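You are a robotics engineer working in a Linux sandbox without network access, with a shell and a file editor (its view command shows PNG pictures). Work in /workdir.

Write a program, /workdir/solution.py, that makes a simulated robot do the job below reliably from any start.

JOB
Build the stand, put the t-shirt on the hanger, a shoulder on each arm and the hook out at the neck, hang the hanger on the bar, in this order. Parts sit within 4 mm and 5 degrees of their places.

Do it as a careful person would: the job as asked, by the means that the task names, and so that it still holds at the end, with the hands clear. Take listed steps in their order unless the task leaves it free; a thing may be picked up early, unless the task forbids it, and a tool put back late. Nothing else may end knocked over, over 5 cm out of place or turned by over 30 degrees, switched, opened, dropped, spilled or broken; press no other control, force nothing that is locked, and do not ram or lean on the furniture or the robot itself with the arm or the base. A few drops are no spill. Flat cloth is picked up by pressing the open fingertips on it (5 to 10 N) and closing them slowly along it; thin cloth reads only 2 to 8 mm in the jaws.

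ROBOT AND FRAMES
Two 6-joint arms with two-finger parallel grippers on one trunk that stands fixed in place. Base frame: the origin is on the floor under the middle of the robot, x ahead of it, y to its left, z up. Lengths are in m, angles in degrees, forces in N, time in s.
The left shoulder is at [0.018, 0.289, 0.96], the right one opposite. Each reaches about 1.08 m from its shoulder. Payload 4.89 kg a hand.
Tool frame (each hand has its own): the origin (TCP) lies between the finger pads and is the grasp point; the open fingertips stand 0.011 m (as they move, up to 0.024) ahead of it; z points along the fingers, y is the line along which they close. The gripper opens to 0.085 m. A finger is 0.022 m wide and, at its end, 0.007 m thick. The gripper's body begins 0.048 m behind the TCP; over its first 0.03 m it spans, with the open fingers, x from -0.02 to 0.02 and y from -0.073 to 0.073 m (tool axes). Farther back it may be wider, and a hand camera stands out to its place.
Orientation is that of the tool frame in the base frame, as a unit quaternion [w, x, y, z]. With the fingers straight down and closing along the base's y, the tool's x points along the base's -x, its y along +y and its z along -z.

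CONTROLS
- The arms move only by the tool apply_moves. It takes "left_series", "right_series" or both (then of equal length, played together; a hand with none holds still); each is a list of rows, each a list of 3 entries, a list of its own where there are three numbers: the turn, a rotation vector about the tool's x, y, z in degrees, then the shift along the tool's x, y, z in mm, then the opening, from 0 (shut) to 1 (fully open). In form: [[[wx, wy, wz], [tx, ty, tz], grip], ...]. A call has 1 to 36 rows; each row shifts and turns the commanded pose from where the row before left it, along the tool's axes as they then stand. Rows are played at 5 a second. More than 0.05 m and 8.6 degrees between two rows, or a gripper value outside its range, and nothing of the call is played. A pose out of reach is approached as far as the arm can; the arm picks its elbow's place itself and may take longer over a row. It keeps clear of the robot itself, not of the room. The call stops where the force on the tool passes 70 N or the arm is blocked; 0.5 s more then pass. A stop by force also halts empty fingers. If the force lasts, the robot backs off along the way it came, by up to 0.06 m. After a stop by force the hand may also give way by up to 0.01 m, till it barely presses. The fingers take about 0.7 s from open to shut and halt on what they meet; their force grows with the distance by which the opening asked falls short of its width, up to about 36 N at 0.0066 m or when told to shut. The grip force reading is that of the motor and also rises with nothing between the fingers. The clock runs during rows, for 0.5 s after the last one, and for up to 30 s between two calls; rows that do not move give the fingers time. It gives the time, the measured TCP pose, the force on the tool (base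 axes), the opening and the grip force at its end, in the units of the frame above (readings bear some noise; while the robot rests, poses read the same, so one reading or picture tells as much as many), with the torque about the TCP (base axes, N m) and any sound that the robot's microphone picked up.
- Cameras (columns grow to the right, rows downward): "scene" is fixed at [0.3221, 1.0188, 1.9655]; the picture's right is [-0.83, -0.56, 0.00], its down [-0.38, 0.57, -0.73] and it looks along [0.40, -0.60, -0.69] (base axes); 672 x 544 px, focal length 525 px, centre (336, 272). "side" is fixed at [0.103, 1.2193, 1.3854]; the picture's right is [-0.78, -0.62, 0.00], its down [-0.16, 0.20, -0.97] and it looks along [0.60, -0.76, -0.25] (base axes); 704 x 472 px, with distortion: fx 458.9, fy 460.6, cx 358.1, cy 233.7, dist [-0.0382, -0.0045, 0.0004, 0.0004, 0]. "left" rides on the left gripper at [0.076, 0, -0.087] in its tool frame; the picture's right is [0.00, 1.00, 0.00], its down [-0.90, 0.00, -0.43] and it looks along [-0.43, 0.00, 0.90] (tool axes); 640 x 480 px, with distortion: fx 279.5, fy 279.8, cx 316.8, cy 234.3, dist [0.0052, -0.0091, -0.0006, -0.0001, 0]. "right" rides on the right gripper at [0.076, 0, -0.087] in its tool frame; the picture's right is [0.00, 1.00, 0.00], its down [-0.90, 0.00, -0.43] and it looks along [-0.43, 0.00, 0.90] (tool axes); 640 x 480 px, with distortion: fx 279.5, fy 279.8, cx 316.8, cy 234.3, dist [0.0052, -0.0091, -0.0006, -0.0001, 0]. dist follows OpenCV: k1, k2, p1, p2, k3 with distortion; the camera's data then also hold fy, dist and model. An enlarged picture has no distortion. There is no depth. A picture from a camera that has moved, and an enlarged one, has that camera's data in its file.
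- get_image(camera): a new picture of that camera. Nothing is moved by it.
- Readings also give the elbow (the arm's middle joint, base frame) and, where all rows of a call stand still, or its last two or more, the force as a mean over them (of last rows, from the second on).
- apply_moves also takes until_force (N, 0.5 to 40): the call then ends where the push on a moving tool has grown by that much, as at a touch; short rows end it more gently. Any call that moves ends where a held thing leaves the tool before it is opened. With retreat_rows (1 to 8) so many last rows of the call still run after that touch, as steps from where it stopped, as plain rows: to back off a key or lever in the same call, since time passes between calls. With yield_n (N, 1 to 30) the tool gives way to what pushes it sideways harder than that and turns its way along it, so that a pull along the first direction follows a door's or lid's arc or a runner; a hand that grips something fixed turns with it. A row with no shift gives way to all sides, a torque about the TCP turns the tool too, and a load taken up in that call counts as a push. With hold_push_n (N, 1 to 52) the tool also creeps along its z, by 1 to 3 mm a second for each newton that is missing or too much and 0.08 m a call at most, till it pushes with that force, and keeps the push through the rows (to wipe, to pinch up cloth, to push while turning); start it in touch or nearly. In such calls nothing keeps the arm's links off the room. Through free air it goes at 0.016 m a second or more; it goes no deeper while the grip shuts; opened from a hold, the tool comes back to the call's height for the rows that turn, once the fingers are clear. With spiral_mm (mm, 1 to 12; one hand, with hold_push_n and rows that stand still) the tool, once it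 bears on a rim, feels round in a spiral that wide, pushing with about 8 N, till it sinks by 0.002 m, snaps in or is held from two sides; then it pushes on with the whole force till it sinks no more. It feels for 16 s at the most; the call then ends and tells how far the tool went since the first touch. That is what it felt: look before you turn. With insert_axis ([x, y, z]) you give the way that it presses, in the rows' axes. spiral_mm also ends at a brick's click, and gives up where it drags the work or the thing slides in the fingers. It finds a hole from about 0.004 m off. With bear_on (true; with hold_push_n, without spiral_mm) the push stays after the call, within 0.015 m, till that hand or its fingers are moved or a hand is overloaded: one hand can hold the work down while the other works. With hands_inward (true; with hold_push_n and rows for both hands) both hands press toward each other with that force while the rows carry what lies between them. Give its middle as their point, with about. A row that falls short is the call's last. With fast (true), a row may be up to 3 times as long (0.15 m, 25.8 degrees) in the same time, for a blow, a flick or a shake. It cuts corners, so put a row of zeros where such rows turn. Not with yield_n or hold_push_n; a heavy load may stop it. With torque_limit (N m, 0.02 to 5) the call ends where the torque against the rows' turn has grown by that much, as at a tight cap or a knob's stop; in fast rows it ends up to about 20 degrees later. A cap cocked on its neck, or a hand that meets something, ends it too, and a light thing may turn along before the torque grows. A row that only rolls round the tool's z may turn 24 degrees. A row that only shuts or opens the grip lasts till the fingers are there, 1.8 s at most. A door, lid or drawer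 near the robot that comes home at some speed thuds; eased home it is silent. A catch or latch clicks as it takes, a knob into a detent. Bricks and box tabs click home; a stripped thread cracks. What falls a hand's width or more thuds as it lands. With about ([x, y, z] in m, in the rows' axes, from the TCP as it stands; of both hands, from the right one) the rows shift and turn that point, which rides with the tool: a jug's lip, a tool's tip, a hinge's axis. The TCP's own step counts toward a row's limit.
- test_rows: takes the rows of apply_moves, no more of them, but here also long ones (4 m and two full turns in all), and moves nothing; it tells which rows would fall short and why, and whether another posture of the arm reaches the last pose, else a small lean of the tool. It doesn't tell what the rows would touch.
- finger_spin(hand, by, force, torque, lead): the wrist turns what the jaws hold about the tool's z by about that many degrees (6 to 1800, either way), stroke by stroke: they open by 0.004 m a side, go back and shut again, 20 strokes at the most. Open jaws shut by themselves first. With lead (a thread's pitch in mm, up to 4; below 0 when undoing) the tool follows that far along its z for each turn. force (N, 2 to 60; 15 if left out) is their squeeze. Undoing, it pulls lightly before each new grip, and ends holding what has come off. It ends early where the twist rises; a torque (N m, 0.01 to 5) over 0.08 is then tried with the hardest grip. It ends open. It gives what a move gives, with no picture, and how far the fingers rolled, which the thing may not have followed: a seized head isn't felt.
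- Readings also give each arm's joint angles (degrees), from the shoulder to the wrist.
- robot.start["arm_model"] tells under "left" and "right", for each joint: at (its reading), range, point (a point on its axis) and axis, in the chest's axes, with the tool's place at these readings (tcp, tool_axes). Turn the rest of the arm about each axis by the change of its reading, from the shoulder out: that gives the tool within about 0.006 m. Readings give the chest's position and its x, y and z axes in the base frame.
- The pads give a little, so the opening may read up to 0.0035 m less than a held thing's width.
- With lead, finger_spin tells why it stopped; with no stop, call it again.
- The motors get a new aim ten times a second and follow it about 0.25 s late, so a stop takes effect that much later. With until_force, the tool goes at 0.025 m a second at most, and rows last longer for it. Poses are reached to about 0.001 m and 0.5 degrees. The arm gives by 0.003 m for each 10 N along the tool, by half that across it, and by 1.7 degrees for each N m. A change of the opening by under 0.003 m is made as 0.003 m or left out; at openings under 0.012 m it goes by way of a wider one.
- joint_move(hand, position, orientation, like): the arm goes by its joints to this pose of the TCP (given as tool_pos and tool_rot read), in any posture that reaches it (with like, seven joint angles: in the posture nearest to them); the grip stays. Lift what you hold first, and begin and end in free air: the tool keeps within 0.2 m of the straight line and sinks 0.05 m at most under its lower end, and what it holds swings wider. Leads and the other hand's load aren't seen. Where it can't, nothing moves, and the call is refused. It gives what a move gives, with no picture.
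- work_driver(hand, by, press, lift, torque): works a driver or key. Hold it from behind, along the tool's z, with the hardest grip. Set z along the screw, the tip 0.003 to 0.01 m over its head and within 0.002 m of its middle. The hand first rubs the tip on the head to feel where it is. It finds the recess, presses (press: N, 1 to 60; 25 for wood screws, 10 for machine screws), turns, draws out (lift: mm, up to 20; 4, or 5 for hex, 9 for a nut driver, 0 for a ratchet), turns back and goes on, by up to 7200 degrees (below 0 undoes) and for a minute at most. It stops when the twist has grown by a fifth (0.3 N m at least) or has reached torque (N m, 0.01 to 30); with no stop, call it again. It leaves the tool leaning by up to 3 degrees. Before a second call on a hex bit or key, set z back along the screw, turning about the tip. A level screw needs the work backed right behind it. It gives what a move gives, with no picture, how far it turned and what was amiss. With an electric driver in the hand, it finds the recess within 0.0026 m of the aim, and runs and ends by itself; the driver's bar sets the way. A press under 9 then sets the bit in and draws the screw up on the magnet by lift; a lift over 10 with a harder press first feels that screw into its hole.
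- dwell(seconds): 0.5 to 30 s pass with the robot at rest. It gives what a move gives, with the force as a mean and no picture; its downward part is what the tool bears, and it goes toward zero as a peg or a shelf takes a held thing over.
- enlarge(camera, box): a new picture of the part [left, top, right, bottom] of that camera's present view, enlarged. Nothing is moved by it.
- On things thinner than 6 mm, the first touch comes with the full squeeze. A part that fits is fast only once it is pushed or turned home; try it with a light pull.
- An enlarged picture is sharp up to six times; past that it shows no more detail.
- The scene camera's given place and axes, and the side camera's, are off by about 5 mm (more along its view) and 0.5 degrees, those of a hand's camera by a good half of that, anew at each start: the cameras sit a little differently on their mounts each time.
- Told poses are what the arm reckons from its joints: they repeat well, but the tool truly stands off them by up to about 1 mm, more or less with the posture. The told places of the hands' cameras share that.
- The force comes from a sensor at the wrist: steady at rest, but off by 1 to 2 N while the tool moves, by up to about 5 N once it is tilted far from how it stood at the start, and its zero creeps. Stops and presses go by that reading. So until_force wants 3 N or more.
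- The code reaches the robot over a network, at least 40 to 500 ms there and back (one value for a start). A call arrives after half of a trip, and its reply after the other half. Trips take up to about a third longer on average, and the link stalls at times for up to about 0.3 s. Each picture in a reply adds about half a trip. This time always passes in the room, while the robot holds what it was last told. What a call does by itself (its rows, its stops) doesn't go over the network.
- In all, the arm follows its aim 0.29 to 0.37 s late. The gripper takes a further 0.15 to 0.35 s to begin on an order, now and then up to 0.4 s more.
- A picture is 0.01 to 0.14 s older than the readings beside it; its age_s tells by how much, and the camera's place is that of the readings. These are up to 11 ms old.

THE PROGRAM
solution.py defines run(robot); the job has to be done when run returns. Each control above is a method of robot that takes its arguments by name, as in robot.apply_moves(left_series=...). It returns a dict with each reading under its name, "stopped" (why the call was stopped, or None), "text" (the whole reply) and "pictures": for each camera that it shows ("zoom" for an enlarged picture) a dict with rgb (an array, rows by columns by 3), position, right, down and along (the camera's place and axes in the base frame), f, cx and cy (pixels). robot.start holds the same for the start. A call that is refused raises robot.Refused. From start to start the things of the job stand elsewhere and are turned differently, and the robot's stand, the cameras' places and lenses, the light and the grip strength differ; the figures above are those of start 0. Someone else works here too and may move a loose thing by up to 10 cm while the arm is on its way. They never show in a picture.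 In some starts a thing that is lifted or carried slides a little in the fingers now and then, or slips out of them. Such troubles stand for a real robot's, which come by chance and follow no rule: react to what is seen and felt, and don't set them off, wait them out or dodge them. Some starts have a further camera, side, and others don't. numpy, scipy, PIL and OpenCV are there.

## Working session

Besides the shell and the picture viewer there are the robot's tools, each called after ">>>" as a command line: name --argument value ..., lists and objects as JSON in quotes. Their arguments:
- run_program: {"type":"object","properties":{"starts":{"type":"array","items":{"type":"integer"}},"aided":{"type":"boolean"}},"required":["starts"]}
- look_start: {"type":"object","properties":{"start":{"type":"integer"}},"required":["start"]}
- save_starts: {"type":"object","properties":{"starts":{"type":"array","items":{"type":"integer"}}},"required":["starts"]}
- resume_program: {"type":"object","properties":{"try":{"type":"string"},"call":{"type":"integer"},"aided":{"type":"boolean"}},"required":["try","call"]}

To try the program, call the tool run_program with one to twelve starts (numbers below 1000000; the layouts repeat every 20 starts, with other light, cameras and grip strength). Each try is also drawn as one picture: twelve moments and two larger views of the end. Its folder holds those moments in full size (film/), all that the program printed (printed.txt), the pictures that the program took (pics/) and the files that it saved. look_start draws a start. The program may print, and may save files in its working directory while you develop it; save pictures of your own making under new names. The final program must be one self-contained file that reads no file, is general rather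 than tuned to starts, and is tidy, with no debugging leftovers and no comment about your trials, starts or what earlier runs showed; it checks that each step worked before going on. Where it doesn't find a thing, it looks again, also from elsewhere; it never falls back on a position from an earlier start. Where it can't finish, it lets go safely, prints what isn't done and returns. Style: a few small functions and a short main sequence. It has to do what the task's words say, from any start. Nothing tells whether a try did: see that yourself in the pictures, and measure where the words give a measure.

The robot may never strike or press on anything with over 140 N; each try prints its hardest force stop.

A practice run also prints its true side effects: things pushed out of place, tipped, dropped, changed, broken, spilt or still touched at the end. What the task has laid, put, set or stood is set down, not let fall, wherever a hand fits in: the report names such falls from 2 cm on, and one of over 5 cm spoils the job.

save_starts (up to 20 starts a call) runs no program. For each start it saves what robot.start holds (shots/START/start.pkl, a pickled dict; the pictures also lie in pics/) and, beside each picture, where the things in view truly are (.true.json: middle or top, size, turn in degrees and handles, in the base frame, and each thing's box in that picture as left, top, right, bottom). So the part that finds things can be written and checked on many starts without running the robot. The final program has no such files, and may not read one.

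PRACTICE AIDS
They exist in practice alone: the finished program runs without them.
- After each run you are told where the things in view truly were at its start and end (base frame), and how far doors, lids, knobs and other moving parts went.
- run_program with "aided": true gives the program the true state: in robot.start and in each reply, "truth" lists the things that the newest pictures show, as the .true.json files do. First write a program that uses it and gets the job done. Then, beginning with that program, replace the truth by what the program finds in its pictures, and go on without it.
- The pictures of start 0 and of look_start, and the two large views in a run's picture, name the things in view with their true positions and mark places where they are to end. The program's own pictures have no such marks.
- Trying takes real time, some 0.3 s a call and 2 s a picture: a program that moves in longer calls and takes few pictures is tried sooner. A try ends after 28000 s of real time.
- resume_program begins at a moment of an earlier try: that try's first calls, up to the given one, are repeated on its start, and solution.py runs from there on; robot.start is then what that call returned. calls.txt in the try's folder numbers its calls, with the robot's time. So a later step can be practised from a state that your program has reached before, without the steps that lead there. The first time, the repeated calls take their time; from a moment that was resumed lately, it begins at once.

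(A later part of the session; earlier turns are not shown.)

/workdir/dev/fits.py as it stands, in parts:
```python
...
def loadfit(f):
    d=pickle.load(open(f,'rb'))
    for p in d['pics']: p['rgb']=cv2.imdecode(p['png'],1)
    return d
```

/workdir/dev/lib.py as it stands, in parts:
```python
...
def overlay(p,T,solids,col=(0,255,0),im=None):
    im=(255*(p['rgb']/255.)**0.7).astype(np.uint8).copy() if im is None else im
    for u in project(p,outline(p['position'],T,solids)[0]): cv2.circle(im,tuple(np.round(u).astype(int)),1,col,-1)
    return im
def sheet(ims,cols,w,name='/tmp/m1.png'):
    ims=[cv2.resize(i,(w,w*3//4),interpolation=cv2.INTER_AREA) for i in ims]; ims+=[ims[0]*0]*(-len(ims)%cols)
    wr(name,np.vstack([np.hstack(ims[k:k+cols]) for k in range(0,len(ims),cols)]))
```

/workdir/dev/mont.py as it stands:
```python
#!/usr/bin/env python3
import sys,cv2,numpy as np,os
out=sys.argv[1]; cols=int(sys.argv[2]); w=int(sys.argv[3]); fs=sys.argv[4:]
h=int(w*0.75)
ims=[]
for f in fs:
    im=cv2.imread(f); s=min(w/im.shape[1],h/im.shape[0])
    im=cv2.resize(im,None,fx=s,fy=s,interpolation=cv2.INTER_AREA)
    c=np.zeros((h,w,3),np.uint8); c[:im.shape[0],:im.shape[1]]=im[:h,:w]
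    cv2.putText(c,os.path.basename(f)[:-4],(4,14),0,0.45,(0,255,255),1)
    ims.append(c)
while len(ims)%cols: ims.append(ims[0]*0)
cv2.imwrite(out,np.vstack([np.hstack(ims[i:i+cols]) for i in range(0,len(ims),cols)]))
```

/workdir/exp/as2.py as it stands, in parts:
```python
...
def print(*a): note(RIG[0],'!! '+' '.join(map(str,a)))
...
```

>>> run_program --starts '[1,10,11,16,5,12,13,18,20,24,26,59]' --aided true

```text
start 1: the program ran to its end; ended at 92 s after 37 calls; force stops 0; side effects: none; picture: runs/021_start1/film.png
truly, at the start (base frame, m): rail base middle [0.846, -0.191, 0.751], turned -90.0 degrees; steel tube middle [0.82, -0.505, 0.746], turned -100.0 degrees; steel tube middle [0.805, -0.588, 0.746], turned -100.0 degrees; tube joiner middle [0.551, -0.188, 0.758], turned -159.0 degrees; side hook middle [0.736, 0.078, 0.731], turned 166.0 degrees; post head middle [0.603, -0.012, 0.756], turned -25.0 degrees; steel tube middle [0.812, -0.547, 0.746], turned -100.0 degrees; steel tube middle [0.797, -0.629, 0.746], turned -100.0 degrees; tube joiner middle [0.631, -0.283, 0.758], turned 46.0 degrees; side hook middle [0.606, -0.069, 0.731], turned -164.0 degrees; post head middle [0.571, -0.258, 0.756], turned 177.0 degrees; top bar middle [0.79, -0.671, 0.746], turned -10.0 degrees; end knob middle [0.754, 0.193, 0.732], turned -142.0 degrees; end knob middle [0.625, -0.143, 0.732], turned 176.0 degrees; t-shirt middle [0.629, 0.29, 0.755], its own corners (two of the hem, then the upper outer ends) [[0.596, 0.273, 0.734], [0.562, 0.302, 0.721], [0.607, 0.245, 0.721], [0.542, 0.357, 0.721]], the middle of its top edge [0.671, 0.305, 0.722], 15% lying open; hanger middle [0.984, 0.307, 0.742], turned -97.0 degrees
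truly, at the end (base frame, m): rail base middle [0.846, -0.191, 0.751], turned -90.0 degrees; steel tube middle [0.82, -0.505, 0.746], turned -100.0 degrees; steel tube middle [0.805, -0.588, 0.746], turned -100.0 degrees; tube joiner middle [0.551, -0.188, 0.758], turned -159.0 degrees; side hook middle [0.736, 0.078, 0.731], turned 166.0 degrees; post head middle [0.603, -0.012, 0.756], turned -25.0 degrees; steel tube middle [0.812, -0.547, 0.746], turned -100.0 degrees; steel tube middle [0.797, -0.629, 0.746], turned -100.0 degrees; tube joiner middle [0.631, -0.283, 0.758], turned 46.0 degrees; side hook middle [0.606, -0.069, 0.731], turned -164.0 degrees; post head middle [0.571, -0.258, 0.756], turned 177.0 degrees; top bar middle [0.79, -0.671, 0.746], turned -10.0 degrees; end knob middle [0.754, 0.193, 0.732], turned -142.0 degrees; end knob middle [0.625, -0.143, 0.732], turned 176.0 degrees; t-shirt middle [0.629, 0.29, 0.755], its own corners (two of the hem, then the upper outer ends) [[0.596, 0.273, 0.734], [0.562, 0.302, 0.721], [0.607, 0.245, 0.721], [0.542, 0.357, 0.721]], the middle of its top edge [0.671, 0.305, 0.722], 15% lying open; hanger middle [0.984, 0.307, 0.742], turned -97.0 degrees

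start 10: the program ran to its end; ended at 90 s after 37 calls; force stops 0; side effects: none; picture: runs/021_start10/film.png
truly, at the start (base frame, m): rail base middle [0.913, -0.038, 0.751], turned -94.0 degrees; steel tube middle [0.789, -0.389, 0.746], turned -86.0 degrees; steel tube middle [0.796, -0.473, 0.746], turned -86.0 degrees; tube joiner middle [0.566, -0.222, 0.758], turned -100.0 degrees; side hook middle [0.654, 0.189, 0.731], turned 110.0 degrees; post head middle [0.604, -0.005, 0.756], turned -42.0 degrees; steel tube middle [0.792, -0.431, 0.746], turned -86.0 degrees; steel tube middle [0.799, -0.515, 0.746], turned -86.0 degrees; tube joiner middle [0.672, -0.149, 0.758], turned 15.0 degrees; side hook middle [0.722, 0.036, 0.731], turned -66.0 degrees; post head middle [0.649, -0.308, 0.756], turned 75.0 degrees; top bar middle [0.802, -0.556, 0.746], turned 4.0 degrees; end knob middle [0.735, 0.206, 0.732], turned 78.0 degrees; end knob middle [0.621, 0.059, 0.732], turned -176.0 degrees; t-shirt middle [0.679, 0.39, 0.755], its own corners (two of the hem, then the upper outer ends) [[0.646, 0.373, 0.734], [0.612, 0.402, 0.721], [0.657, 0.345, 0.721], [0.592, 0.457, 0.721]], the middle of its top edge [0.721, 0.405, 0.722], 15% lying open; hanger middle [0.997, 0.413, 0.742], turned -96.0 degrees
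truly, at the end (base frame, m): rail base middle [0.913, -0.038, 0.751], turned -94.0 degrees; steel tube middle [0.789, -0.389, 0.746], turned -86.0 degrees; steel tube middle [0.796, -0.473, 0.746], turned -86.0 degrees; tube joiner middle [0.566, -0.222, 0.758], turned -100.0 degrees; side hook middle [0.654, 0.189, 0.731], turned 110.0 degrees; post head middle [0.604, -0.005, 0.756], turned -42.0 degrees; steel tube middle [0.792, -0.431, 0.746], turned -86.0 degrees; steel tube middle [0.799, -0.515, 0.746], turned -86.0 degrees; tube joiner middle [0.672, -0.149, 0.758], turned 15.0 degrees; side hook middle [0.722, 0.036, 0.731], turned -66.0 degrees; post head middle [0.649, -0.308, 0.756], turned 75.0 degrees; top bar middle [0.802, -0.556, 0.746], turned 4.0 degrees; end knob middle [0.735, 0.206, 0.732], turned 78.0 degrees; end knob middle [0.621, 0.059, 0.732], turned -176.0 degrees; t-shirt middle [0.679, 0.39, 0.755], its own corners (two of the hem, then the upper outer ends) [[0.646, 0.373, 0.734], [0.612, 0.402, 0.721], [0.657, 0.345, 0.721], [0.592, 0.457, 0.721]], the middle of its top edge [0.721, 0.405, 0.722], 15% lying open; hanger middle [0.997, 0.413, 0.742], turned -96.0 degrees

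start 11: the program ran to its end; ended at 92 s after 37 calls; force stops 0; side effects: none; picture: runs/021_start11/film.png
truly, at the start (base frame, m): rail base middle [0.901, -0.022, 0.751], turned -84.0 degrees; steel tube middle [0.722, -0.319, 0.746], turned -95.0 degrees; steel tube middle [0.714, -0.403, 0.746], turned -95.0 degrees; tube joiner middle [0.579, -0.046, 0.758], turned 108.0 degrees; side hook middle [0.661, 0.289, 0.731], turned -171.0 degrees; post head middle [0.693, 0.211, 0.756], turned 38.0 degrees; steel tube middle [0.718, -0.361, 0.746], turned -95.0 degrees; steel tube middle [0.71, -0.445, 0.746], turned -95.0 degrees; tube joiner middle [0.602, -0.229, 0.758], turned 92.0 degrees; side hook middle [0.688, 0.061, 0.731], turned 152.0 degrees; post head middle [0.602, 0.065, 0.756], turned 39.0 degrees; top bar middle [0.706, -0.486, 0.746], turned -5.0 degrees; end knob middle [0.708, -0.043, 0.732], turned -41.0 degrees; end knob middle [0.599, -0.147, 0.732], turned -152.0 degrees; t-shirt middle [0.679, 0.44, 0.755], its own corners (two of the hem, then the upper outer ends) [[0.646, 0.423, 0.734], [0.612, 0.452, 0.721], [0.657, 0.395, 0.721], [0.592, 0.507, 0.721]], the middle of its top edge [0.721, 0.455, 0.722], 15% lying open; hanger middle [0.92, 0.479, 0.742], turned -98.0 degrees
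truly, at the end (base frame, m): rail base middle [0.901, -0.022, 0.751], turned -84.0 degrees; steel tube middle [0.722, -0.319, 0.746], turned -95.0 degrees; steel tube middle [0.714, -0.403, 0.746], turned -95.0 degrees; tube joiner middle [0.579, -0.046, 0.758], turned 108.0 degrees; side hook middle [0.661, 0.289, 0.731], turned -171.0 degrees; post head middle [0.693, 0.211, 0.756], turned 38.0 degrees; steel tube middle [0.718, -0.361, 0.746], turned -95.0 degrees; steel tube middle [0.71, -0.445, 0.746], turned -95.0 degrees; tube joiner middle [0.602, -0.229, 0.758], turned 92.0 degrees; side hook middle [0.688, 0.061, 0.731], turned 152.0 degrees; post head middle [0.602, 0.065, 0.756], turned 39.0 degrees; top bar middle [0.706, -0.486, 0.746], turned -5.0 degrees; end knob middle [0.708, -0.043, 0.732], turned -41.0 degrees; end knob middle [0.599, -0.147, 0.732], turned -152.0 degrees; t-shirt middle [0.679, 0.44, 0.755], its own corners (two of the hem, then the upper outer ends) [[0.646, 0.423, 0.734], [0.612, 0.452, 0.721], [0.657, 0.395, 0.721], [0.592, 0.507, 0.721]], the middle of its top edge [0.721, 0.455, 0.722], 15% lying open; hanger middle [0.92, 0.479, 0.742], turned -98.0 degrees

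start 16: the program ran to its end; ended at 95 s after 37 calls; force stops 0; side effects: none; picture: runs/021_start16/film.png
truly, at the start (base frame, m): rail base middle [0.915, 0.01, 0.751], turned -88.0 degrees; steel tube middle [0.781, -0.299, 0.746], turned -99.0 degrees; steel tube middle [0.768, -0.382, 0.746], turned -99.0 degrees; tube joiner middle [0.606, -0.146, 0.758], turned -57.0 degrees; side hook middle [0.582, 0.128, 0.731], turned -69.0 degrees; post head middle [0.633, 0.003, 0.756], turned -35.0 degrees; steel tube middle [0.774, -0.34, 0.746], turned -99.0 degrees; steel tube middle [0.761, -0.423, 0.746], turned -99.0 degrees; tube joiner middle [0.713, -0.148, 0.758], turned -42.0 degrees; side hook middle [0.704, 0.043, 0.731], turned 68.0 degrees; post head middle [0.673, -0.062, 0.756], turned -80.0 degrees; top bar middle [0.755, -0.465, 0.746], turned -9.0 degrees; end knob middle [0.742, 0.278, 0.732], turned 118.0 degrees; end knob middle [0.713, 0.193, 0.732], turned -64.0 degrees; t-shirt middle [0.679, 0.44, 0.755], its own corners (two of the hem, then the upper outer ends) [[0.646, 0.423, 0.734], [0.612, 0.452, 0.721], [0.657, 0.395, 0.721], [0.592, 0.507, 0.721]], the middle of its top edge [0.721, 0.455, 0.722], 15% lying open; hanger middle [0.967, 0.482, 0.742], turned -101.0 degrees
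truly, at the end (base frame, m): rail base middle [0.915, 0.01, 0.751], turned -88.0 degrees; steel tube middle [0.781, -0.299, 0.746], turned -99.0 degrees; steel tube middle [0.768, -0.382, 0.746], turned -99.0 degrees; tube joiner middle [0.606, -0.146, 0.758], turned -57.0 degrees; side hook middle [0.582, 0.128, 0.731], turned -69.0 degrees; post head middle [0.633, 0.003, 0.756], turned -35.0 degrees; steel tube middle [0.774, -0.34, 0.746], turned -99.0 degrees; steel tube middle [0.761, -0.423, 0.746], turned -99.0 degrees; tube joiner middle [0.713, -0.148, 0.758], turned -42.0 degrees; side hook middle [0.704, 0.043, 0.731], turned 68.0 degrees; post head middle [0.673, -0.062, 0.756], turned -80.0 degrees; top bar middle [0.755, -0.465, 0.746], turned -9.0 degrees; end knob middle [0.742, 0.278, 0.732], turned 118.0 degrees; end knob middle [0.713, 0.193, 0.732], turned -64.0 degrees; t-shirt middle [0.679, 0.44, 0.755], its own corners (two of the hem, then the upper outer ends) [[0.646, 0.423, 0.734], [0.612, 0.452, 0.721], [0.657, 0.395, 0.721], [0.592, 0.507, 0.721]], the middle of its top edge [0.721, 0.455, 0.722], 15% lying open; hanger middle [0.967, 0.482, 0.742], turned -101.0 degrees

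start 5: the program ran to its end; ended at 96 s after 37 calls; force stops 0; side effects: none; picture: runs/021_start5/film.png
truly, at the start (base frame, m): rail base middle [0.908, -0.017, 0.751], turned -83.0 degrees; steel tube middle [0.872, -0.32, 0.746], turned -98.0 degrees; steel tube middle [0.861, -0.403, 0.746], turned -98.0 degrees; tube joiner middle [0.694, 0.034, 0.758], turned 9.0 degrees; side hook middle [0.615, 0.236, 0.731], turned -180.0 degrees; post head middle [0.614, -0.2, 0.756], turned 49.0 degrees; steel tube middle [0.867, -0.361, 0.746], turned -98.0 degrees; steel tube middle [0.856, -0.444, 0.746], turned -98.0 degrees; tube joiner middle [0.613, -0.261, 0.758], turned -115.0 degrees; side hook middle [0.623, 0.055, 0.731], turned -76.0 degrees; post head middle [0.714, -0.09, 0.756], turned 58.0 degrees; top bar middle [0.85, -0.486, 0.746], turned -8.0 degrees; end knob middle [0.699, -0.149, 0.732], turned -68.0 degrees; end knob middle [0.773, 0.318, 0.732], turned 126.0 degrees; t-shirt middle [0.679, 0.44, 0.755], its own corners (two of the hem, then the upper outer ends) [[0.646, 0.423, 0.734], [0.612, 0.452, 0.721], [0.657, 0.395, 0.721], [0.592, 0.507, 0.721]], the middle of its top edge [0.721, 0.455, 0.722], 15% lying open; hanger middle [0.959, 0.437, 0.742], turned -82.0 degrees
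truly, at the end (base frame, m): rail base middle [0.908, -0.017, 0.751], turned -83.0 degrees; steel tube middle [0.872, -0.32, 0.746], turned -98.0 degrees; steel tube middle [0.861, -0.403, 0.746], turned -98.0 degrees; tube joiner middle [0.694, 0.034, 0.758], turned 9.0 degrees; side hook middle [0.615, 0.236, 0.731], turned -180.0 degrees; post head middle [0.614, -0.2, 0.756], turned 49.0 degrees; steel tube middle [0.867, -0.361, 0.746], turned -98.0 degrees; steel tube middle [0.856, -0.444, 0.746], turned -98.0 degrees; tube joiner middle [0.613, -0.261, 0.758], turned -115.0 degrees; side hook middle [0.623, 0.055, 0.731], turned -76.0 degrees; post head middle [0.714, -0.09, 0.756], turned 58.0 degrees; top bar middle [0.85, -0.486, 0.746], turned -8.0 degrees; end knob middle [0.699, -0.149, 0.732], turned -68.0 degrees; end knob middle [0.773, 0.318, 0.732], turned 126.0 degrees; t-shirt middle [0.679, 0.44, 0.755], its own corners (two of the hem, then the upper outer ends) [[0.646, 0.423, 0.734], [0.612, 0.452, 0.721], [0.657, 0.395, 0.721], [0.592, 0.507, 0.721]], the middle of its top edge [0.721, 0.455, 0.722], 15% lying open; hanger middle [0.959, 0.437, 0.742], turned -82.0 degrees

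start 12: the program ran to its end; ended at 92 s after 37 calls; force stops 0; side effects: none; picture: runs/021_start12/film.png
truly, at the start (base frame, m): rail base middle [0.888, 0.003, 0.751], turned -86.0 degrees; steel tube middle [0.799, -0.341, 0.746], turned -98.0 degrees; steel tube middle [0.787, -0.424, 0.746], turned -98.0 degrees; tube joiner middle [0.667, -0.083, 0.758], turned 2.0 degrees; side hook middle [0.581, 0.193, 0.731], turned 139.0 degrees; post head middle [0.707, 0.103, 0.756], turned -75.0 degrees; steel tube middle [0.793, -0.382, 0.746], turned -98.0 degrees; steel tube middle [0.78, -0.465, 0.746], turned -98.0 degrees; tube joiner middle [0.575, -0.275, 0.758], turned 94.0 degrees; side hook middle [0.624, 0.071, 0.731], turned -159.0 degrees; post head middle [0.625, -0.149, 0.756], turned -9.0 degrees; top bar middle [0.774, -0.507, 0.746], turned -8.0 degrees; end knob middle [0.726, 0.284, 0.732], turned -157.0 degrees; end knob middle [0.705, 0.003, 0.732], turned -31.0 degrees; t-shirt middle [0.679, 0.44, 0.755], its own corners (two of the hem, then the upper outer ends) [[0.646, 0.423, 0.734], [0.612, 0.452, 0.721], [0.657, 0.395, 0.721], [0.592, 0.507, 0.721]], the middle of its top edge [0.721, 0.455, 0.722], 15% lying open; hanger middle [1.012, 0.449, 0.742], turned -88.0 degrees
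truly, at the end (base frame, m): rail base middle [0.888, 0.003, 0.751], turned -86.0 degrees; steel tube middle [0.799, -0.341, 0.746], turned -98.0 degrees; steel tube middle [0.787, -0.424, 0.746], turned -98.0 degrees; tube joiner middle [0.667, -0.083, 0.758], turned 2.0 degrees; side hook middle [0.581, 0.193, 0.731], turned 139.0 degrees; post head middle [0.707, 0.103, 0.756], turned -75.0 degrees; steel tube middle [0.793, -0.382, 0.746], turned -98.0 degrees; steel tube middle [0.78, -0.465, 0.746], turned -98.0 degrees; tube joiner middle [0.575, -0.275, 0.758], turned 94.0 degrees; side hook middle [0.624, 0.071, 0.731], turned -159.0 degrees; post head middle [0.625, -0.149, 0.756], turned -9.0 degrees; top bar middle [0.774, -0.507, 0.746], turned -8.0 degrees; end knob middle [0.726, 0.284, 0.732], turned -157.0 degrees; end knob middle [0.705, 0.003, 0.732], turned -31.0 degrees; t-shirt middle [0.679, 0.44, 0.755], its own corners (two of the hem, then the upper outer ends) [[0.646, 0.423, 0.734], [0.612, 0.452, 0.721], [0.657, 0.395, 0.721], [0.592, 0.507, 0.721]], the middle of its top edge [0.721, 0.455, 0.722], 15% lying open; hanger middle [1.012, 0.449, 0.742], turned -88.0 degrees

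start 13: the program ran to its end; ended at 81 s after 37 calls; force stops 0; side effects: none; picture: runs/021_start13/film.png
truly, at the start (base frame, m): rail base middle [0.927, -0.067, 0.751], turned -91.0 degrees; steel tube middle [0.936, -0.385, 0.746], turned -106.0 degrees; steel tube middle [0.913, -0.466, 0.746], turned -106.0 degrees; tube joiner middle [0.685, -0.362, 0.758], turned -106.0 degrees; side hook middle [0.693, 0.154, 0.731], turned 17.0 degrees; post head middle [0.763, 0.026, 0.756], turned 8.0 degrees; steel tube middle [0.925, -0.425, 0.746], turned -106.0 degrees; steel tube middle [0.902, -0.506, 0.746], turned -106.0 degrees; tube joiner middle [0.672, -0.178, 0.758], turned -143.0 degrees; side hook middle [0.675, -0.056, 0.731], turned -11.0 degrees; post head middle [0.659, -0.288, 0.756], turned 102.0 degrees; top bar middle [0.89, -0.546, 0.746], turned -16.0 degrees; end knob middle [0.594, -0.068, 0.732], turned 83.0 degrees; end knob middle [0.696, -0.113, 0.732], turned 77.0 degrees; t-shirt middle [0.729, 0.39, 0.755], its own corners (two of the hem, then the upper outer ends) [[0.696, 0.373, 0.734], [0.662, 0.402, 0.721], [0.707, 0.345, 0.721], [0.642, 0.457, 0.721]], the middle of its top edge [0.771, 0.405, 0.722], 15% lying open; hanger middle [0.999, 0.378, 0.742], turned -78.0 degrees
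truly, at the end (base frame, m): rail base middle [0.927, -0.067, 0.751], turned -91.0 degrees; steel tube middle [0.936, -0.385, 0.746], turned -106.0 degrees; steel tube middle [0.913, -0.466, 0.746], turned -106.0 degrees; tube joiner middle [0.685, -0.362, 0.758], turned -106.0 degrees; side hook middle [0.693, 0.154, 0.731], turned 17.0 degrees; post head middle [0.763, 0.026, 0.756], turned 8.0 degrees; steel tube middle [0.925, -0.425, 0.746], turned -106.0 degrees; steel tube middle [0.902, -0.506, 0.746], turned -106.0 degrees; tube joiner middle [0.672, -0.178, 0.758], turned -143.0 degrees; side hook middle [0.675, -0.056, 0.731], turned -11.0 degrees; post head middle [0.659, -0.288, 0.756], turned 102.0 degrees; top bar middle [0.89, -0.546, 0.746], turned -16.0 degrees; end knob middle [0.594, -0.068, 0.732], turned 83.0 degrees; end knob middle [0.696, -0.113, 0.732], turned 77.0 degrees; t-shirt middle [0.729, 0.39, 0.755], its own corners (two of the hem, then the upper outer ends) [[0.696, 0.373, 0.734], [0.662, 0.402, 0.721], [0.707, 0.345, 0.721], [0.642, 0.457, 0.721]], the middle of its top edge [0.771, 0.405, 0.722], 15% lying open; hanger middle [0.999, 0.378, 0.742], turned -78.0 degrees

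start 18: the program ran to its end; ended at 86 s after 37 calls; force stops 0; side effects: none; picture: runs/021_start18/film.png
truly, at the start (base frame, m): rail base middle [0.916, -0.052, 0.751], turned -87.0 degrees; steel tube middle [0.789, -0.367, 0.746], turned -96.0 degrees; steel tube middle [0.78, -0.45, 0.746], turned -96.0 degrees; tube joiner middle [0.712, -0.055, 0.758], turned -129.0 degrees; side hook middle [0.759, 0.232, 0.731], turned 14.0 degrees; post head middle [0.613, 0.11, 0.756], turned -83.0 degrees; steel tube middle [0.785, -0.409, 0.746], turned -96.0 degrees; steel tube middle [0.776, -0.492, 0.746], turned -96.0 degrees; tube joiner middle [0.631, -0.099, 0.758], turned 137.0 degrees; side hook middle [0.673, 0.032, 0.731], turned 139.0 degrees; post head middle [0.584, 0.174, 0.756], turned -172.0 degrees; top bar middle [0.771, -0.534, 0.746], turned -6.0 degrees; end knob middle [0.577, 0.289, 0.732], turned -178.0 degrees; end knob middle [0.637, -0.158, 0.732], turned -29.0 degrees; t-shirt middle [0.679, 0.39, 0.755], its own corners (two of the hem, then the upper outer ends) [[0.646, 0.373, 0.734], [0.612, 0.402, 0.721], [0.657, 0.345, 0.721], [0.592, 0.457, 0.721]], the middle of its top edge [0.721, 0.405, 0.722], 15% lying open; hanger middle [0.956, 0.388, 0.742], turned -81.0 degrees
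truly, at the end (base frame, m): rail base middle [0.916, -0.052, 0.751], turned -87.0 degrees; steel tube middle [0.789, -0.367, 0.746], turned -96.0 degrees; steel tube middle [0.78, -0.45, 0.746], turned -96.0 degrees; tube joiner middle [0.712, -0.055, 0.758], turned -129.0 degrees; side hook middle [0.759, 0.232, 0.731], turned 14.0 degrees; post head middle [0.613, 0.11, 0.756], turned -83.0 degrees; steel tube middle [0.785, -0.409, 0.746], turned -96.0 degrees; steel tube middle [0.776, -0.492, 0.746], turned -96.0 degrees; tube joiner middle [0.631, -0.099, 0.758], turned 137.0 degrees; side hook middle [0.673, 0.032, 0.731], turned 139.0 degrees; post head middle [0.584, 0.174, 0.756], turned -172.0 degrees; top bar middle [0.771, -0.534, 0.746], turned -6.0 degrees; end knob middle [0.577, 0.289, 0.732], turned -178.0 degrees; end knob middle [0.637, -0.158, 0.732], turned -29.0 degrees; t-shirt middle [0.679, 0.39, 0.755], its own corners (two of the hem, then the upper outer ends) [[0.646, 0.373, 0.734], [0.612, 0.402, 0.721], [0.657, 0.345, 0.721], [0.592, 0.457, 0.721]], the middle of its top edge [0.721, 0.405, 0.722], 15% lying open; hanger middle [0.956, 0.388, 0.742], turned -81.0 degrees

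start 20: the program ran to its end; ended at 368 s after 183 calls; force stops 0; side effects: none; picture: runs/021_start20/film.png
truly, at the start (base frame, m): rail base middle [0.857, 0.092, 0.751], turned -95.0 degrees; steel tube middle [0.738, -0.258, 0.746], turned -75.0 degrees; steel tube middle [0.761, -0.339, 0.746], turned -75.0 degrees; tube joiner middle [0.641, -0.144, 0.758], turned 121.0 degrees; side hook middle [0.751, 0.409, 0.731], turned 107.0 degrees; post head middle [0.58, 0.334, 0.756], turned -23.0 degrees; steel tube middle [0.75, -0.299, 0.746], turned -75.0 degrees; steel tube middle [0.772, -0.38, 0.746], turned -75.0 degrees; tube joiner middle [0.595, -0.09, 0.758], turned 6.0 degrees; side hook middle [0.598, 0.137, 0.731], turned -121.0 degrees; post head middle [0.575, 0.261, 0.756], turned 61.0 degrees; top bar middle [0.783, -0.42, 0.746], turned 15.0 degrees; end knob middle [0.626, 0.056, 0.732], turned 62.0 degrees; end knob middle [0.639, 0.269, 0.732], turned 76.0 degrees; t-shirt middle [0.629, 0.54, 0.755], its own corners (two of the hem, then the upper outer ends) [[0.596, 0.523, 0.734], [0.562, 0.552, 0.721], [0.607, 0.495, 0.721], [0.542, 0.607, 0.721]], the middle of its top edge [0.671, 0.555, 0.722], 15% lying open; hanger middle [0.955, 0.56, 0.742], turned -83.0 degrees
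truly, at the end (base frame, m): rail base middle [0.857, 0.092, 0.751], turned -96.0 degrees; steel tube middle [0.877, 0.291, 0.899], turned 92.0 degrees; steel tube middle [0.768, -0.33, 0.746], turned -79.0 degrees; tube joiner middle [0.641, -0.144, 0.758], turned 121.0 degrees; side hook middle [0.751, 0.409, 0.731], turned 107.0 degrees; post head middle [0.58, 0.334, 0.756], turned -23.0 degrees; steel tube middle [0.837, -0.107, 0.899], turned -79.0 degrees; steel tube middle [0.776, -0.371, 0.746], turned -79.0 degrees; tube joiner middle [0.877, 0.291, 1.07], turned 40.0 degrees; side hook middle [0.598, 0.137, 0.731], turned -121.0 degrees; post head middle [0.575, 0.261, 0.756], turned 61.0 degrees; top bar middle [0.788, -0.412, 0.746], turned 10.0 degrees; end knob middle [0.626, 0.056, 0.732], turned 62.0 degrees; end knob middle [0.639, 0.269, 0.732], turned 76.0 degrees; t-shirt middle [0.629, 0.54, 0.755], its own corners (two of the hem, then the upper outer ends) [[0.596, 0.523, 0.734], [0.562, 0.552, 0.721], [0.607, 0.495, 0.721], [0.542, 0.607, 0.721]], the middle of its top edge [0.671, 0.555, 0.722], 15% lying open; hanger middle [0.955, 0.56, 0.742], turned -83.0 degrees

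start 24: the program ran to its end; ended at 394 s after 181 calls; force stops 0; side effects: none; picture: runs/021_start24/film.png
truly, at the start (base frame, m): rail base middle [0.903, 0.053, 0.751], turned -89.0 degrees; steel tube middle [0.798, -0.306, 0.746], turned -73.0 degrees; steel tube middle [0.823, -0.387, 0.746], turned -73.0 degrees; tube joiner middle [0.692, 0.142, 0.758], turned -144.0 degrees; side hook middle [0.766, 0.363, 0.731], turned -19.0 degrees; post head middle [0.738, 0.077, 0.756], turned 136.0 degrees; steel tube middle [0.811, -0.346, 0.746], turned -73.0 degrees; steel tube middle [0.835, -0.427, 0.746], turned -73.0 degrees; tube joiner middle [0.628, -0.214, 0.758], turned 175.0 degrees; side hook middle [0.702, 0.224, 0.731], turned -145.0 degrees; post head middle [0.597, 0.065, 0.756], turned -86.0 degrees; top bar middle [0.847, -0.467, 0.746], turned 17.0 degrees; end knob middle [0.613, 0.303, 0.732], turned -159.0 degrees; end knob middle [0.607, 0.23, 0.732], turned 34.0 degrees; t-shirt middle [0.679, 0.49, 0.755], its own corners (two of the hem, then the upper outer ends) [[0.646, 0.473, 0.734], [0.612, 0.502, 0.721], [0.657, 0.445, 0.721], [0.592, 0.557, 0.721]], the middle of its top edge [0.721, 0.505, 0.722], 15% lying open; hanger middle [1.018, 0.514, 0.742], turned -68.0 degrees
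truly, at the end (base frame, m): rail base middle [0.903, 0.053, 0.751], turned -89.0 degrees; steel tube middle [0.901, 0.253, 0.899], turned -25.0 degrees; steel tube middle [0.829, -0.378, 0.746], turned -77.0 degrees; tube joiner middle [0.901, 0.253, 1.07], turned -125.0 degrees; side hook middle [0.766, 0.363, 0.731], turned -19.0 degrees; post head middle [0.738, 0.077, 0.756], turned 136.0 degrees; steel tube middle [0.905, -0.147, 0.899], turned -80.0 degrees; steel tube middle [0.839, -0.419, 0.746], turned -77.0 degrees; tube joiner middle [0.628, -0.214, 0.758], turned 175.0 degrees; side hook middle [0.702, 0.224, 0.731], turned -145.0 degrees; post head middle [0.597, 0.065, 0.756], turned -86.0 degrees; top bar middle [0.855, -0.459, 0.746], turned 12.0 degrees; end knob middle [0.613, 0.303, 0.732], turned -159.0 degrees; end knob middle [0.607, 0.23, 0.732], turned 34.0 degrees; t-shirt middle [0.679, 0.49, 0.755], its own corners (two of the hem, then the upper outer ends) [[0.646, 0.473, 0.734], [0.612, 0.502, 0.721], [0.657, 0.445, 0.721], [0.592, 0.557, 0.721]], the middle of its top edge [0.721, 0.505, 0.722], 15% lying open; hanger middle [1.018, 0.514, 0.742], turned -68.0 degrees

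start 26: the program ran to its end; ended at 458 s after 209 calls; force stops 0; side effects: none; picture: runs/021_start26/film.png
truly, at the start (base frame, m): rail base middle [0.947, -0.068, 0.751], turned -85.0 degrees; steel tube middle [0.824, -0.35, 0.746], turned -92.0 degrees; steel tube middle [0.82, -0.433, 0.746], turned -92.0 degrees; tube joiner middle [0.763, -0.196, 0.758], turned 134.0 degrees; side hook middle [0.676, 0.257, 0.731], turned -161.0 degrees; post head middle [0.666, -0.204, 0.756], turned 33.0 degrees; steel tube middle [0.822, -0.391, 0.746], turned -92.0 degrees; steel tube middle [0.819, -0.475, 0.746], turned -92.0 degrees; tube joiner middle [0.695, -0.109, 0.758], turned 95.0 degrees; side hook middle [0.73, 0.014, 0.731], turned -164.0 degrees; post head middle [0.61, 0.024, 0.756], turned 55.0 degrees; top bar middle [0.817, -0.517, 0.746], turned -2.0 degrees; end knob middle [0.83, 0.294, 0.732], turned 112.0 degrees; end knob middle [0.679, 0.164, 0.732], turned -95.0 degrees; t-shirt middle [0.729, 0.39, 0.755], its own corners (two of the hem, then the upper outer ends) [[0.696, 0.373, 0.734], [0.662, 0.402, 0.721], [0.707, 0.345, 0.721], [0.642, 0.457, 0.721]], the middle of its top edge [0.771, 0.405, 0.722], 15% lying open; hanger middle [1.007, 0.406, 0.742], turned -90.0 degrees
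truly, at the end (base frame, m): rail base middle [0.947, -0.068, 0.751], turned -85.0 degrees; steel tube middle [0.929, 0.131, 0.899], turned -31.0 degrees; steel tube middle [0.832, -0.424, 0.746], turned -98.0 degrees; tube joiner middle [0.763, -0.196, 0.758], turned 134.0 degrees; side hook middle [0.676, 0.257, 0.731], turned -161.0 degrees; post head middle [0.666, -0.204, 0.756], turned 33.0 degrees; steel tube middle [0.966, -0.268, 0.899], turned -93.0 degrees; steel tube middle [0.826, -0.465, 0.746], turned -98.0 degrees; tube joiner middle [0.929, 0.131, 1.07], turned 117.0 degrees; side hook middle [0.73, 0.014, 0.731], turned -164.0 degrees; post head middle [0.61, 0.024, 0.756], turned 55.0 degrees; top bar middle [0.822, -0.508, 0.746], turned -9.0 degrees; end knob middle [0.83, 0.294, 0.732], turned 112.0 degrees; end knob middle [0.679, 0.164, 0.732], turned -95.0 degrees; t-shirt middle [0.729, 0.39, 0.755], its own corners (two of the hem, then the upper outer ends) [[0.696, 0.373, 0.734], [0.662, 0.402, 0.721], [0.707, 0.345, 0.721], [0.642, 0.457, 0.721]], the middle of its top edge [0.771, 0.405, 0.722], 15% lying open; hanger middle [1.007, 0.406, 0.742], turned -90.0 degrees

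start 59: the program ran to its end; ended at 355 s after 180 calls; force stops 0; side effects: none; picture: runs/021_start59/film.png
truly, at the start (base frame, m): rail base middle [0.939, -0.061, 0.751], turned -91.0 degrees; steel tube middle [0.951, -0.386, 0.746], turned -107.0 degrees; steel tube middle [0.926, -0.466, 0.746], turned -107.0 degrees; tube joiner middle [0.661, -0.293, 0.758], turned -12.0 degrees; side hook middle [0.733, 0.158, 0.731], turned -161.0 degrees; post head middle [0.722, -0.18, 0.756], turned -165.0 degrees; steel tube middle [0.939, -0.426, 0.746], turned -107.0 degrees; steel tube middle [0.914, -0.506, 0.746], turned -107.0 degrees; tube joiner middle [0.736, -0.322, 0.758], turned -112.0 degrees; side hook middle [0.725, 0.093, 0.731], turned -163.0 degrees; post head middle [0.744, -0.087, 0.756], turned -109.0 degrees; top bar middle [0.901, -0.546, 0.746], turned -17.0 degrees; end knob middle [0.614, 0.078, 0.732], turned 86.0 degrees; end knob middle [0.741, -0.034, 0.732], turned 30.0 degrees; t-shirt middle [0.729, 0.39, 0.755], its own corners (two of the hem, then the upper outer ends) [[0.696, 0.373, 0.734], [0.662, 0.402, 0.721], [0.707, 0.345, 0.721], [0.642, 0.457, 0.721]], the middle of its top edge [0.771, 0.405, 0.722], 15% lying open; hanger middle [0.985, 0.389, 0.742], turned -86.0 degrees
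truly, at the end (base frame, m): rail base middle [0.939, -0.061, 0.751], turned -91.0 degrees; steel tube middle [0.943, 0.14, 0.899], turned -47.0 degrees; steel tube middle [0.933, -0.46, 0.746], turned -112.0 degrees; tube joiner middle [0.943, 0.14, 1.07], turned 20.0 degrees; side hook middle [0.733, 0.158, 0.731], turned -161.0 degrees; post head middle [0.722, -0.18, 0.756], turned -165.0 degrees; steel tube middle [0.934, -0.26, 0.899], turned 151.0 degrees; steel tube middle [0.918, -0.499, 0.746], turned -112.0 degrees; tube joiner middle [0.736, -0.322, 0.758], turned -112.0 degrees; side hook middle [0.725, 0.093, 0.731], turned -163.0 degrees; post head middle [0.744, -0.087, 0.756], turned -109.0 degrees; top bar middle [0.902, -0.539, 0.746], turned -23.0 degrees; end knob middle [0.614, 0.078, 0.732], turned 86.0 degrees; end knob middle [0.741, -0.034, 0.732], turned 30.0 degrees; t-shirt middle [0.729, 0.39, 0.755], its own corners (two of the hem, then the upper outer ends) [[0.696, 0.373, 0.734], [0.662, 0.402, 0.721], [0.707, 0.345, 0.721], [0.642, 0.457, 0.721]], the middle of its top edge [0.771, 0.405, 0.722], 15% lying open; hanger middle [0.985, 0.389, 0.742], turned -86.0 degrees
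```

```bash
cd /workdir; for s in 1 10 13; do echo "--- $s"; cat runs/021_start$s/log.txt | cut -c1-300; done; for s in 20 26; do echo "--- $s"; cut -c1-200 runs/021_start$s/log.txt | tail -45; done
```

```text
--- 1
[05:28:30 t=47.6] cal [-0.5507 -2.0356 -1.5068] [0.693  0.5516]
[05:28:52 t=73.9] cal [1.7106 0.3417 2.6992] [-0.7053  0.4166]
[05:28:55 t=77.8] hanger seen [(0.5209947228431702, array([-0.001 , -0.0012,  0.    ]), 1.0000000000000038)]
[05:28:59 t=81.1] fit11 n1 0.70 d [-0.5  2.   0. ] 1.9deg
[05:28:59 t=81.1] pick left hanger 1.00 err [-1, 1, 1] yaw -97.0 tilt 90 myyaw 82
[05:29:07 t=91.5] !! something is in the way to the hanger
--- 10
[05:28:14 t=47.0] cal [ 2.7075 -0.423  -3.9844] [ 0.1648 -1.1075]
[05:28:38 t=70.8] cal [-0.6517 -0.4628 -0.5847] [-2.0437  1.1142]
[05:28:40 t=75.1] hanger seen [(0.5412246584892273, array([-0.005 , -0.0026,  0.    ]), 0.0)]
[05:28:44 t=79.1] fit11 n1 0.70 d [2.6 2.  0. ] 0.3deg
[05:28:45 t=79.1] pick left hanger 1.00 err [-2, -1, 1] yaw -96.0 tilt 90 myyaw 84
[05:28:53 t=90.3] !! something is in the way to the hanger
--- 13
[05:27:39 t=40.3] cal [-0.0726 -0.9312  2.7459] [-0.868   1.0638]
[05:28:01 t=62.9] cal [ 1.4634  1.1756 -1.1039] [-0.0565  0.2674]
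[05:28:04 t=66.8] hanger seen [(0.7267300486564636, array([0.0019, 0.0042, 0.    ]), 0.0)]
[05:28:08 t=70.7] fit11 n1 0.72 d [-2.8 -2.6  0. ] 0.4deg
[05:28:08 t=70.7] pick left hanger 1.00 err [-1, 2, 1] yaw -78.0 tilt 90 myyaw 102
[05:28:16 t=80.5] !! something is in the way to the hanger
--- 20
[05:27:45 t=41.3] cal [-2.3999 -0.7383  3.7394] [ 2.3501 -0.7052]
[05:28:06 t=63.0] cal [-2.4791  0.0251  4.0251] [-1.6883 -0.0272]
[05:28:15 t=72.0] pick left tube 0.99 err [1, -1, 0] yaw -75.0 tilt 90 myyaw 16
[05:28:31 t=88.5] gap 0.0157
[05:28:46 t=100.9] fit11 n1 0.70 d [-0.9  1.7  0.5] 0.0deg
[05:28:46 t=100.9] grip tube before [1, 0, 0] yaw 90.0 tilt 0 after [-2, 0, 0] yaw 90.0 tilt 0
[05:28:52 t=106.5] fit12 n3 0.46 d [ 0.1 -0.1  0.3] 0.0deg
[05:28:53 t=106.5] mouth left tube vs truth [ 0.1 -0.1  0.3]
[05:29:21 t=133.3] pecks [np.float64(-0.2), np.float64(-0.1), np.float64(-0.2), np.float64(-0.1), np.float64(-0.0), np.float64(-9.9)]
[05:29:31 t=141.4] home 0.3 F [-0.9  0.2  7. ] [-0.2 -0.2 -0.2]
[05:29:35 t=144.7] == left tube [0, -1, -1] yaw 91.0 tilt 0
[05:29:41 t=151.7] pick right tube 0.98 err [0, 0, 0] yaw -75.0 tilt 90 myyaw 16
[05:29:51 t=163.9] gap 0.0151
[05:30:06 t=174.5] fit13 n2 0.57 d [-1.   0.  -0.1] 0.0deg
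[05:30:06 t=174.5] grip tube before [-1, -1, 2] yaw -79.0 tilt 179 after [0, -1, 1] yaw -79.0 tilt 179
[05:30:11 t=179.4] fit14 n3 0.49 d [-0.4 -0.3  0.4] 0.0deg
[05:30:12 t=179.4] mouth right tube vs truth [-0.4 -0.3  0.4]
[05:30:17 t=185.6] pecks [np.float64(-10.1)]
[05:30:23 t=190.1] home 1.7 F [0.8 0.  0.2] [-0.6  1.  -1.6]
[05:30:27 t=193.0] == right tube [0, -1, -1] yaw -79.0 tilt 180
[05:30:34 t=201.2] fit15 n1 0.70 d [0. 0. 0.] 0.0deg
[05:30:34 t=201.2] pick left joiner 0.98 err [0, 0, 0] yaw 6.0 tilt 0 myyaw 10
[05:30:42 t=211.4] gap 0.0249
[05:30:57 t=222.0] fit16 n2 0.80 d [0.7 0.3 0.2] 0.0deg
[05:30:57 t=222.0] grip joiner before [0, -1, 0] yaw 40.0 tilt 0 after [1, -1, 0] yaw 40.0 tilt 0
[05:31:03 t=227.8] fit17 n3 0.44 d [ 0.3  0.4 -0.9] 0.0deg
[05:31:04 t=227.8] mouth left joiner vs truth [ 0.2 -1.  -0.9]
[05:31:10 t=234.2] pecks [np.float64(-9.4)]
[05:31:15 t=238.7] home 0.3 F [ 0.1 -0.7  2.4] [-0.3  0.  -0.4]
[05:31:19 t=241.7] == left joiner [0, -1, 0] yaw 40.0 tilt 0
[05:31:23 t=246.4] fit18 n1 0.36 d [ 0.5 -1.5  0. ] 0.0deg
[05:31:23 t=246.4] pick right joiner 0.74 err [-59, -328, 0] yaw 121.0 tilt 0 myyaw 0
[05:31:32 t=257.5] !! the right hand missed the joiner; trying again
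[05:31:55 t=281.8] fit19 n1 0.36 d [-1.2  1.1  0. ] 0.0deg
[05:31:55 t=281.8] pick right joiner 0.77 err [-61, -320, 0] yaw 121.0 tilt 0 myyaw -8
[05:32:02 t=292.5] !! the right hand missed the joiner; trying again
[05:32:27 t=319.2] fit20 n1 0.34 d [-1.6 -1.   0. ] 0.0deg
[05:32:27 t=319.2] pick right joiner 0.75 err [-59, -318, 0] yaw 121.0 tilt 0 myyaw -3
[05:32:35 t=330.1] !! the right hand missed the joiner; trying again
[05:32:57 t=354.1] fit21 n1 0.36 d [ 0.6 -1.5  0. ] 0.0deg
[05:32:57 t=354.1] pick right joiner 0.75 err [-58, -313, 0] yaw 121.0 tilt 0 myyaw 5
[05:33:05 t=365.0] !! the right hand missed the joiner; trying again
[05:33:05 t=365.0] !! GAVE UP the right hand missed the joiner
[05:33:07 t=367.3] end 
--- 26
[05:28:12 t=47.3] cal [ 2.4582  0.6061 -1.7161] [-2.2077  0.1077]
[05:28:38 t=74.9] cal [ 0.5918 -0.4108 -3.8388] [ 1.3587 -0.3808]
[05:28:46 t=83.4] pick right tube 1.00 err [-1, 1, 0] yaw -92.0 tilt 90 myyaw -2
[05:28:59 t=96.6] gap 0.0155
[05:29:34 t=126.9] fit11 n1 0.76 d [0.7 0.  2.9] 0.0deg
[05:29:34 t=126.9] grip tube before [0, -1, -1] yaw -31.0 tilt 180 after [1, 0, 2] yaw -31.0 tilt 180
[05:29:38 t=132.7] fit12 n3 0.45 d [ 1.3 -1.2 -2.6] 0.0deg
[05:29:40 t=132.7] mouth left tube vs truth [ 1.3 -1.2 -2.6]
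[05:29:47 t=140.7] pecks [np.float64(-10.2)]
[05:29:53 t=145.7] home 2.5 F [-0.2 -1.3 -0.4] [-0.2  0.   0.5]
[05:29:57 t=149.2] == left tube [0, -1, 0] yaw -31.0 tilt 180
[05:30:03 t=157.3] pick right tube 0.99 err [0, 0, 0] yaw -92.0 tilt 90 myyaw -2
[05:30:13 t=170.0] gap 0.0152
[05:30:31 t=182.6] fit13 n2 0.64 d [ 0.  -1.3  3. ] 0.0deg
[05:30:31 t=182.6] grip tube before [-1, 1, 0] yaw -92.0 tilt 180 after [0, 0, 3] yaw -92.0 tilt 180
[05:30:37 t=189.9] fit14 n3 0.37 d [ 2.1  0.9 -0.6] 0.0deg
[05:30:38 t=189.9] mouth right tube vs truth [ 2.1  0.9 -0.6]
[05:31:21 t=231.1] pecks [np.float64(3.5), np.float64(3.7), np.float64(3.5), np.float64(3.5), np.float64(3.5), np.float64(3.7), np.float64(3.5), np.float64(3.5), np.float64(-9.8)]
[05:31:27 t=235.8] home 3.9 F [-0.4 -1.  -0.4] [-0.2 -1.2 -0.3]
[05:31:32 t=239.3] == right tube [2, 1, 0] yaw -93.0 tilt 180
[05:31:38 t=248.6] fit15 n1 0.71 d [ 0.  -0.1  0. ] 0.0deg
[05:31:38 t=248.6] pick left joiner 0.95 err [-1, 0, 0] yaw 95.0 tilt 0 myyaw 0
[05:31:46 t=259.1] gap 0.0248
[05:31:59 t=269.5] fit16 n2 0.77 d [ 1.3 -0.7  0.8] 0.0deg
[05:31:59 t=269.5] grip joiner before [-1, 0, -1] yaw 117.0 tilt 0 after [0, -1, 0] yaw 117.0 tilt 0
[05:32:03 t=275.7] fit17 n3 0.52 d [ 0.   0.2 -2.5] 0.0deg
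[05:32:05 t=275.7] mouth left joiner vs truth [ 0.   0.2 -2.5]
[05:32:11 t=283.3] pecks [np.float64(-9.6)]
[05:32:16 t=288.2] home 0.7 F [-1.2 -1.7 -0.3] [-0.2 -0.4  0.8]
[05:32:20 t=291.7] == left joiner [0, -1, 0] yaw 117.0 tilt 0
[05:32:25 t=298.4] fit18 n1 0.47 d [ 0.  -1.4  0. ] 0.0deg
[05:32:25 t=298.4] pick right joiner 0.77 err [-155, -311, 0] yaw 134.0 tilt 0 myyaw 9
[05:32:33 t=311.0] !! the right hand missed the joiner; trying again
[05:33:23 t=365.0] fit19 n1 0.48 d [ 0.1 -1.2  0. ] 0.0deg
[05:33:23 t=365.0] pick right joiner 0.79 err [-153, -301, 0] yaw 134.0 tilt 0 myyaw -4
[05:33:31 t=377.0] !! the right hand missed the joiner; trying again
[05:33:57 t=404.5] fit20 n1 0.50 d [-0.1 -1.5  0. ] 0.0deg
[05:33:57 t=404.5] pick right joiner 0.76 err [-152, -295, 0] yaw 134.0 tilt 0 myyaw -10
[05:34:06 t=417.1] !! the right hand missed the joiner; trying again
[05:34:31 t=442.6] fit21 n1 0.49 d [ 0.2 -1.2  0. ] 0.0deg
[05:34:31 t=442.6] pick right joiner 0.79 err [-150, -286, 0] yaw 134.0 tilt 0 myyaw -7
[05:34:40 t=455.1] !! the right hand missed the joiner; trying again
[05:34:40 t=455.1] !! GAVE UP the right hand missed the joiner
[05:34:42 t=457.8] end 
```

```bash
cd /workdir && cat dev/fits.py dev/lib.py dev/g.sh; ls runs/021_start20 runs/021_start1 | head -80; tail -8 runs/021_start1/calls.txt | cut -c1-250
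```

```text
exec(open('/workdir/dev/lib.py').read())
def loadfit(f):
    d=pickle.load(open(f,'rb'))
    for p in d['pics']: p['rgb']=cv2.imdecode(p['png'],1)
    return d
import glob
for f in sorted(glob.glob('/workdir/src/[a-y]_*.py')): exec(compile(open(f).read(),f,'exec'))
import json, pickle, os, sys, time
np.set_printoptions(precision=4,suppress=True,linewidth=180)
def loadpic(path):
    p=json.load(open(path[:-4]+'.json')); p={k:(np.array(v) if isinstance(v,list) else v) for k,v in p.items()}
    p['rgb']=cv2.imread(path)[...,::-1].copy(); return p
def wr(name,im,gamma=1):
    im=np.asarray(im)
    if im.dtype==bool: im=im*255
    if gamma!=1: im=255*(im/255.)**gamma
    im=np.clip(im,0,255).astype(np.uint8)
    cv2.imwrite(name,im[...,::-1] if im.ndim==3 else im)
def ortho(pic,centre,size,z,px=0.0005,yaw=0):
    """top view: image up = +x (rotated by yaw), image left = +y"""
    nx,ny=int(size[0]/px),int(size[1]/px)
    i,j=np.mgrid[:nx,:ny]
    P=np.array([centre[0],centre[1],z])+((nx/2-i)*px)[...,None]*heading(yaw)+((ny/2-j)*px)[...,None]*heading(yaw+90)
    uv=project(pic,P).astype(np.float32)
    return cv2.remap(pic['rgb'],uv[...,0],uv[...,1],cv2.INTER_CUBIC)
def loadrun(path,hand=None):
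    p=json.load(open(path[:-4]+'.json')); tr=p.pop('truth'); p={k:(np.array(v) if isinstance(v,list) else v) for k,v in p.items()}
    p['rgb']=cv2.imread(path)[...,::-1].copy(); p['truth']=tr
    k=int(np.argmin([np.linalg.norm(placed(T,LENS)-p['position']) for T in p['tools']])); p['tool']=p['tools'][k]; p['hand']=HANDS[k]
    p['clear']=clear_of(p,carried(p['tool'],np.vstack([HAND_BALLS[[2,5,6,7]],finger_balls(p.get('gaps',[0.085]*2)[k])]))); return p
def tr(p,name): return [t for t in p['truth'] if t['name']==name]
NAMES={'joiner':'tube joiner','hook':'side hook','head':'post head','knob':'end knob','tube':'steel tube','bar':'top bar'}
def alltruth(pics):
    return list({(t['name'],tuple(t['centre'])):t for p in pics for t in p['truth']}.values())
def overlay(p,T,solids,col=(0,255,0),im=None):
    im=(255*(p['rgb']/255.)**0.7).astype(np.uint8).copy() if im is None else im
    for u in project(p,outline(p['position'],T,solids)[0]): cv2.circle(im,tuple(np.round(u).astype(int)),1,col,-1)
    return im
def sheet(ims,cols,w,name='/tmp/m1.png'):
    ims=[cv2.resize(i,(w,w*3//4),interpolation=cv2.INTER_AREA) for i in ims]; ims+=[ims[0]*0]*(-len(ims)%cols)
    wr(name,np.vstack([np.hstack(ims[k:k+cols]) for k in range(0,len(ims),cols)]))
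#!/bin/bash
# montage with gamma: g.sh cols width files -> /tmp/m1.png
python3 /workdir/dev/mont.py /tmp/m1.png "$@"
python3 -c "
import cv2,numpy as np
im=cv2.imread('/tmp/m1.png'); cv2.imwrite('/tmp/m1.png',(255*(im/255.)**0.6).astype(np.uint8))"
runs/021_start1:
calls.txt
film
film.png
fit011.pkl
log.txt
pics
printed.txt
solution.py

runs/021_start20:
calls.txt
film
film.png
fit011.pkl
fit012.pkl
fit013.pkl
fit014.pkl
fit015.pkl
fit016.pkl
fit017.pkl
fit018.pkl
fit019.pkl
fit020.pkl
fit021.pkl
log.txt
pics
printed.txt
solution.py
30 73.9 s apply_moves
31 74.2 s enlarge
32 77.8 s apply_moves
33 81.1 s apply_moves
34 81.4 s enlarge
35 85.9 s apply_moves
36 90.2 s apply_moves
37 91.5 s apply_moves
```

```bash
cd /workdir && cat > /tmp/a.py <<'EOF'
exec(open('/workdir/dev/fits.py').read())
ims=[]
for s,k in ((20,18),(26,18),(24,18),(59,18)):
    try: d=loadfit(f'runs/021_start{s}/fit{k:03d}.pkl')
    except Exception as e: print(e); continue
    ims.append(overlay(d['pics'][0],d['R'],d['solids']))
for s in (1,13):
    d=loadfit(f'runs/021_start{s}/fit011.pkl'); ims.append(overlay(d['pics'][0],d['R'],d['solids']))
sheet(ims,3,600)
EOF
python3 /tmp/a.py; ls runs/021_start1/film
```

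```text
00_0s.png
01_6s.png
02_18s.png
03_28s.png
04_33s.png
05_40s.png
06_53s.png
07_62s.png
08_71s.png
09_78s.png
10_92s.png
11_92s.png
```

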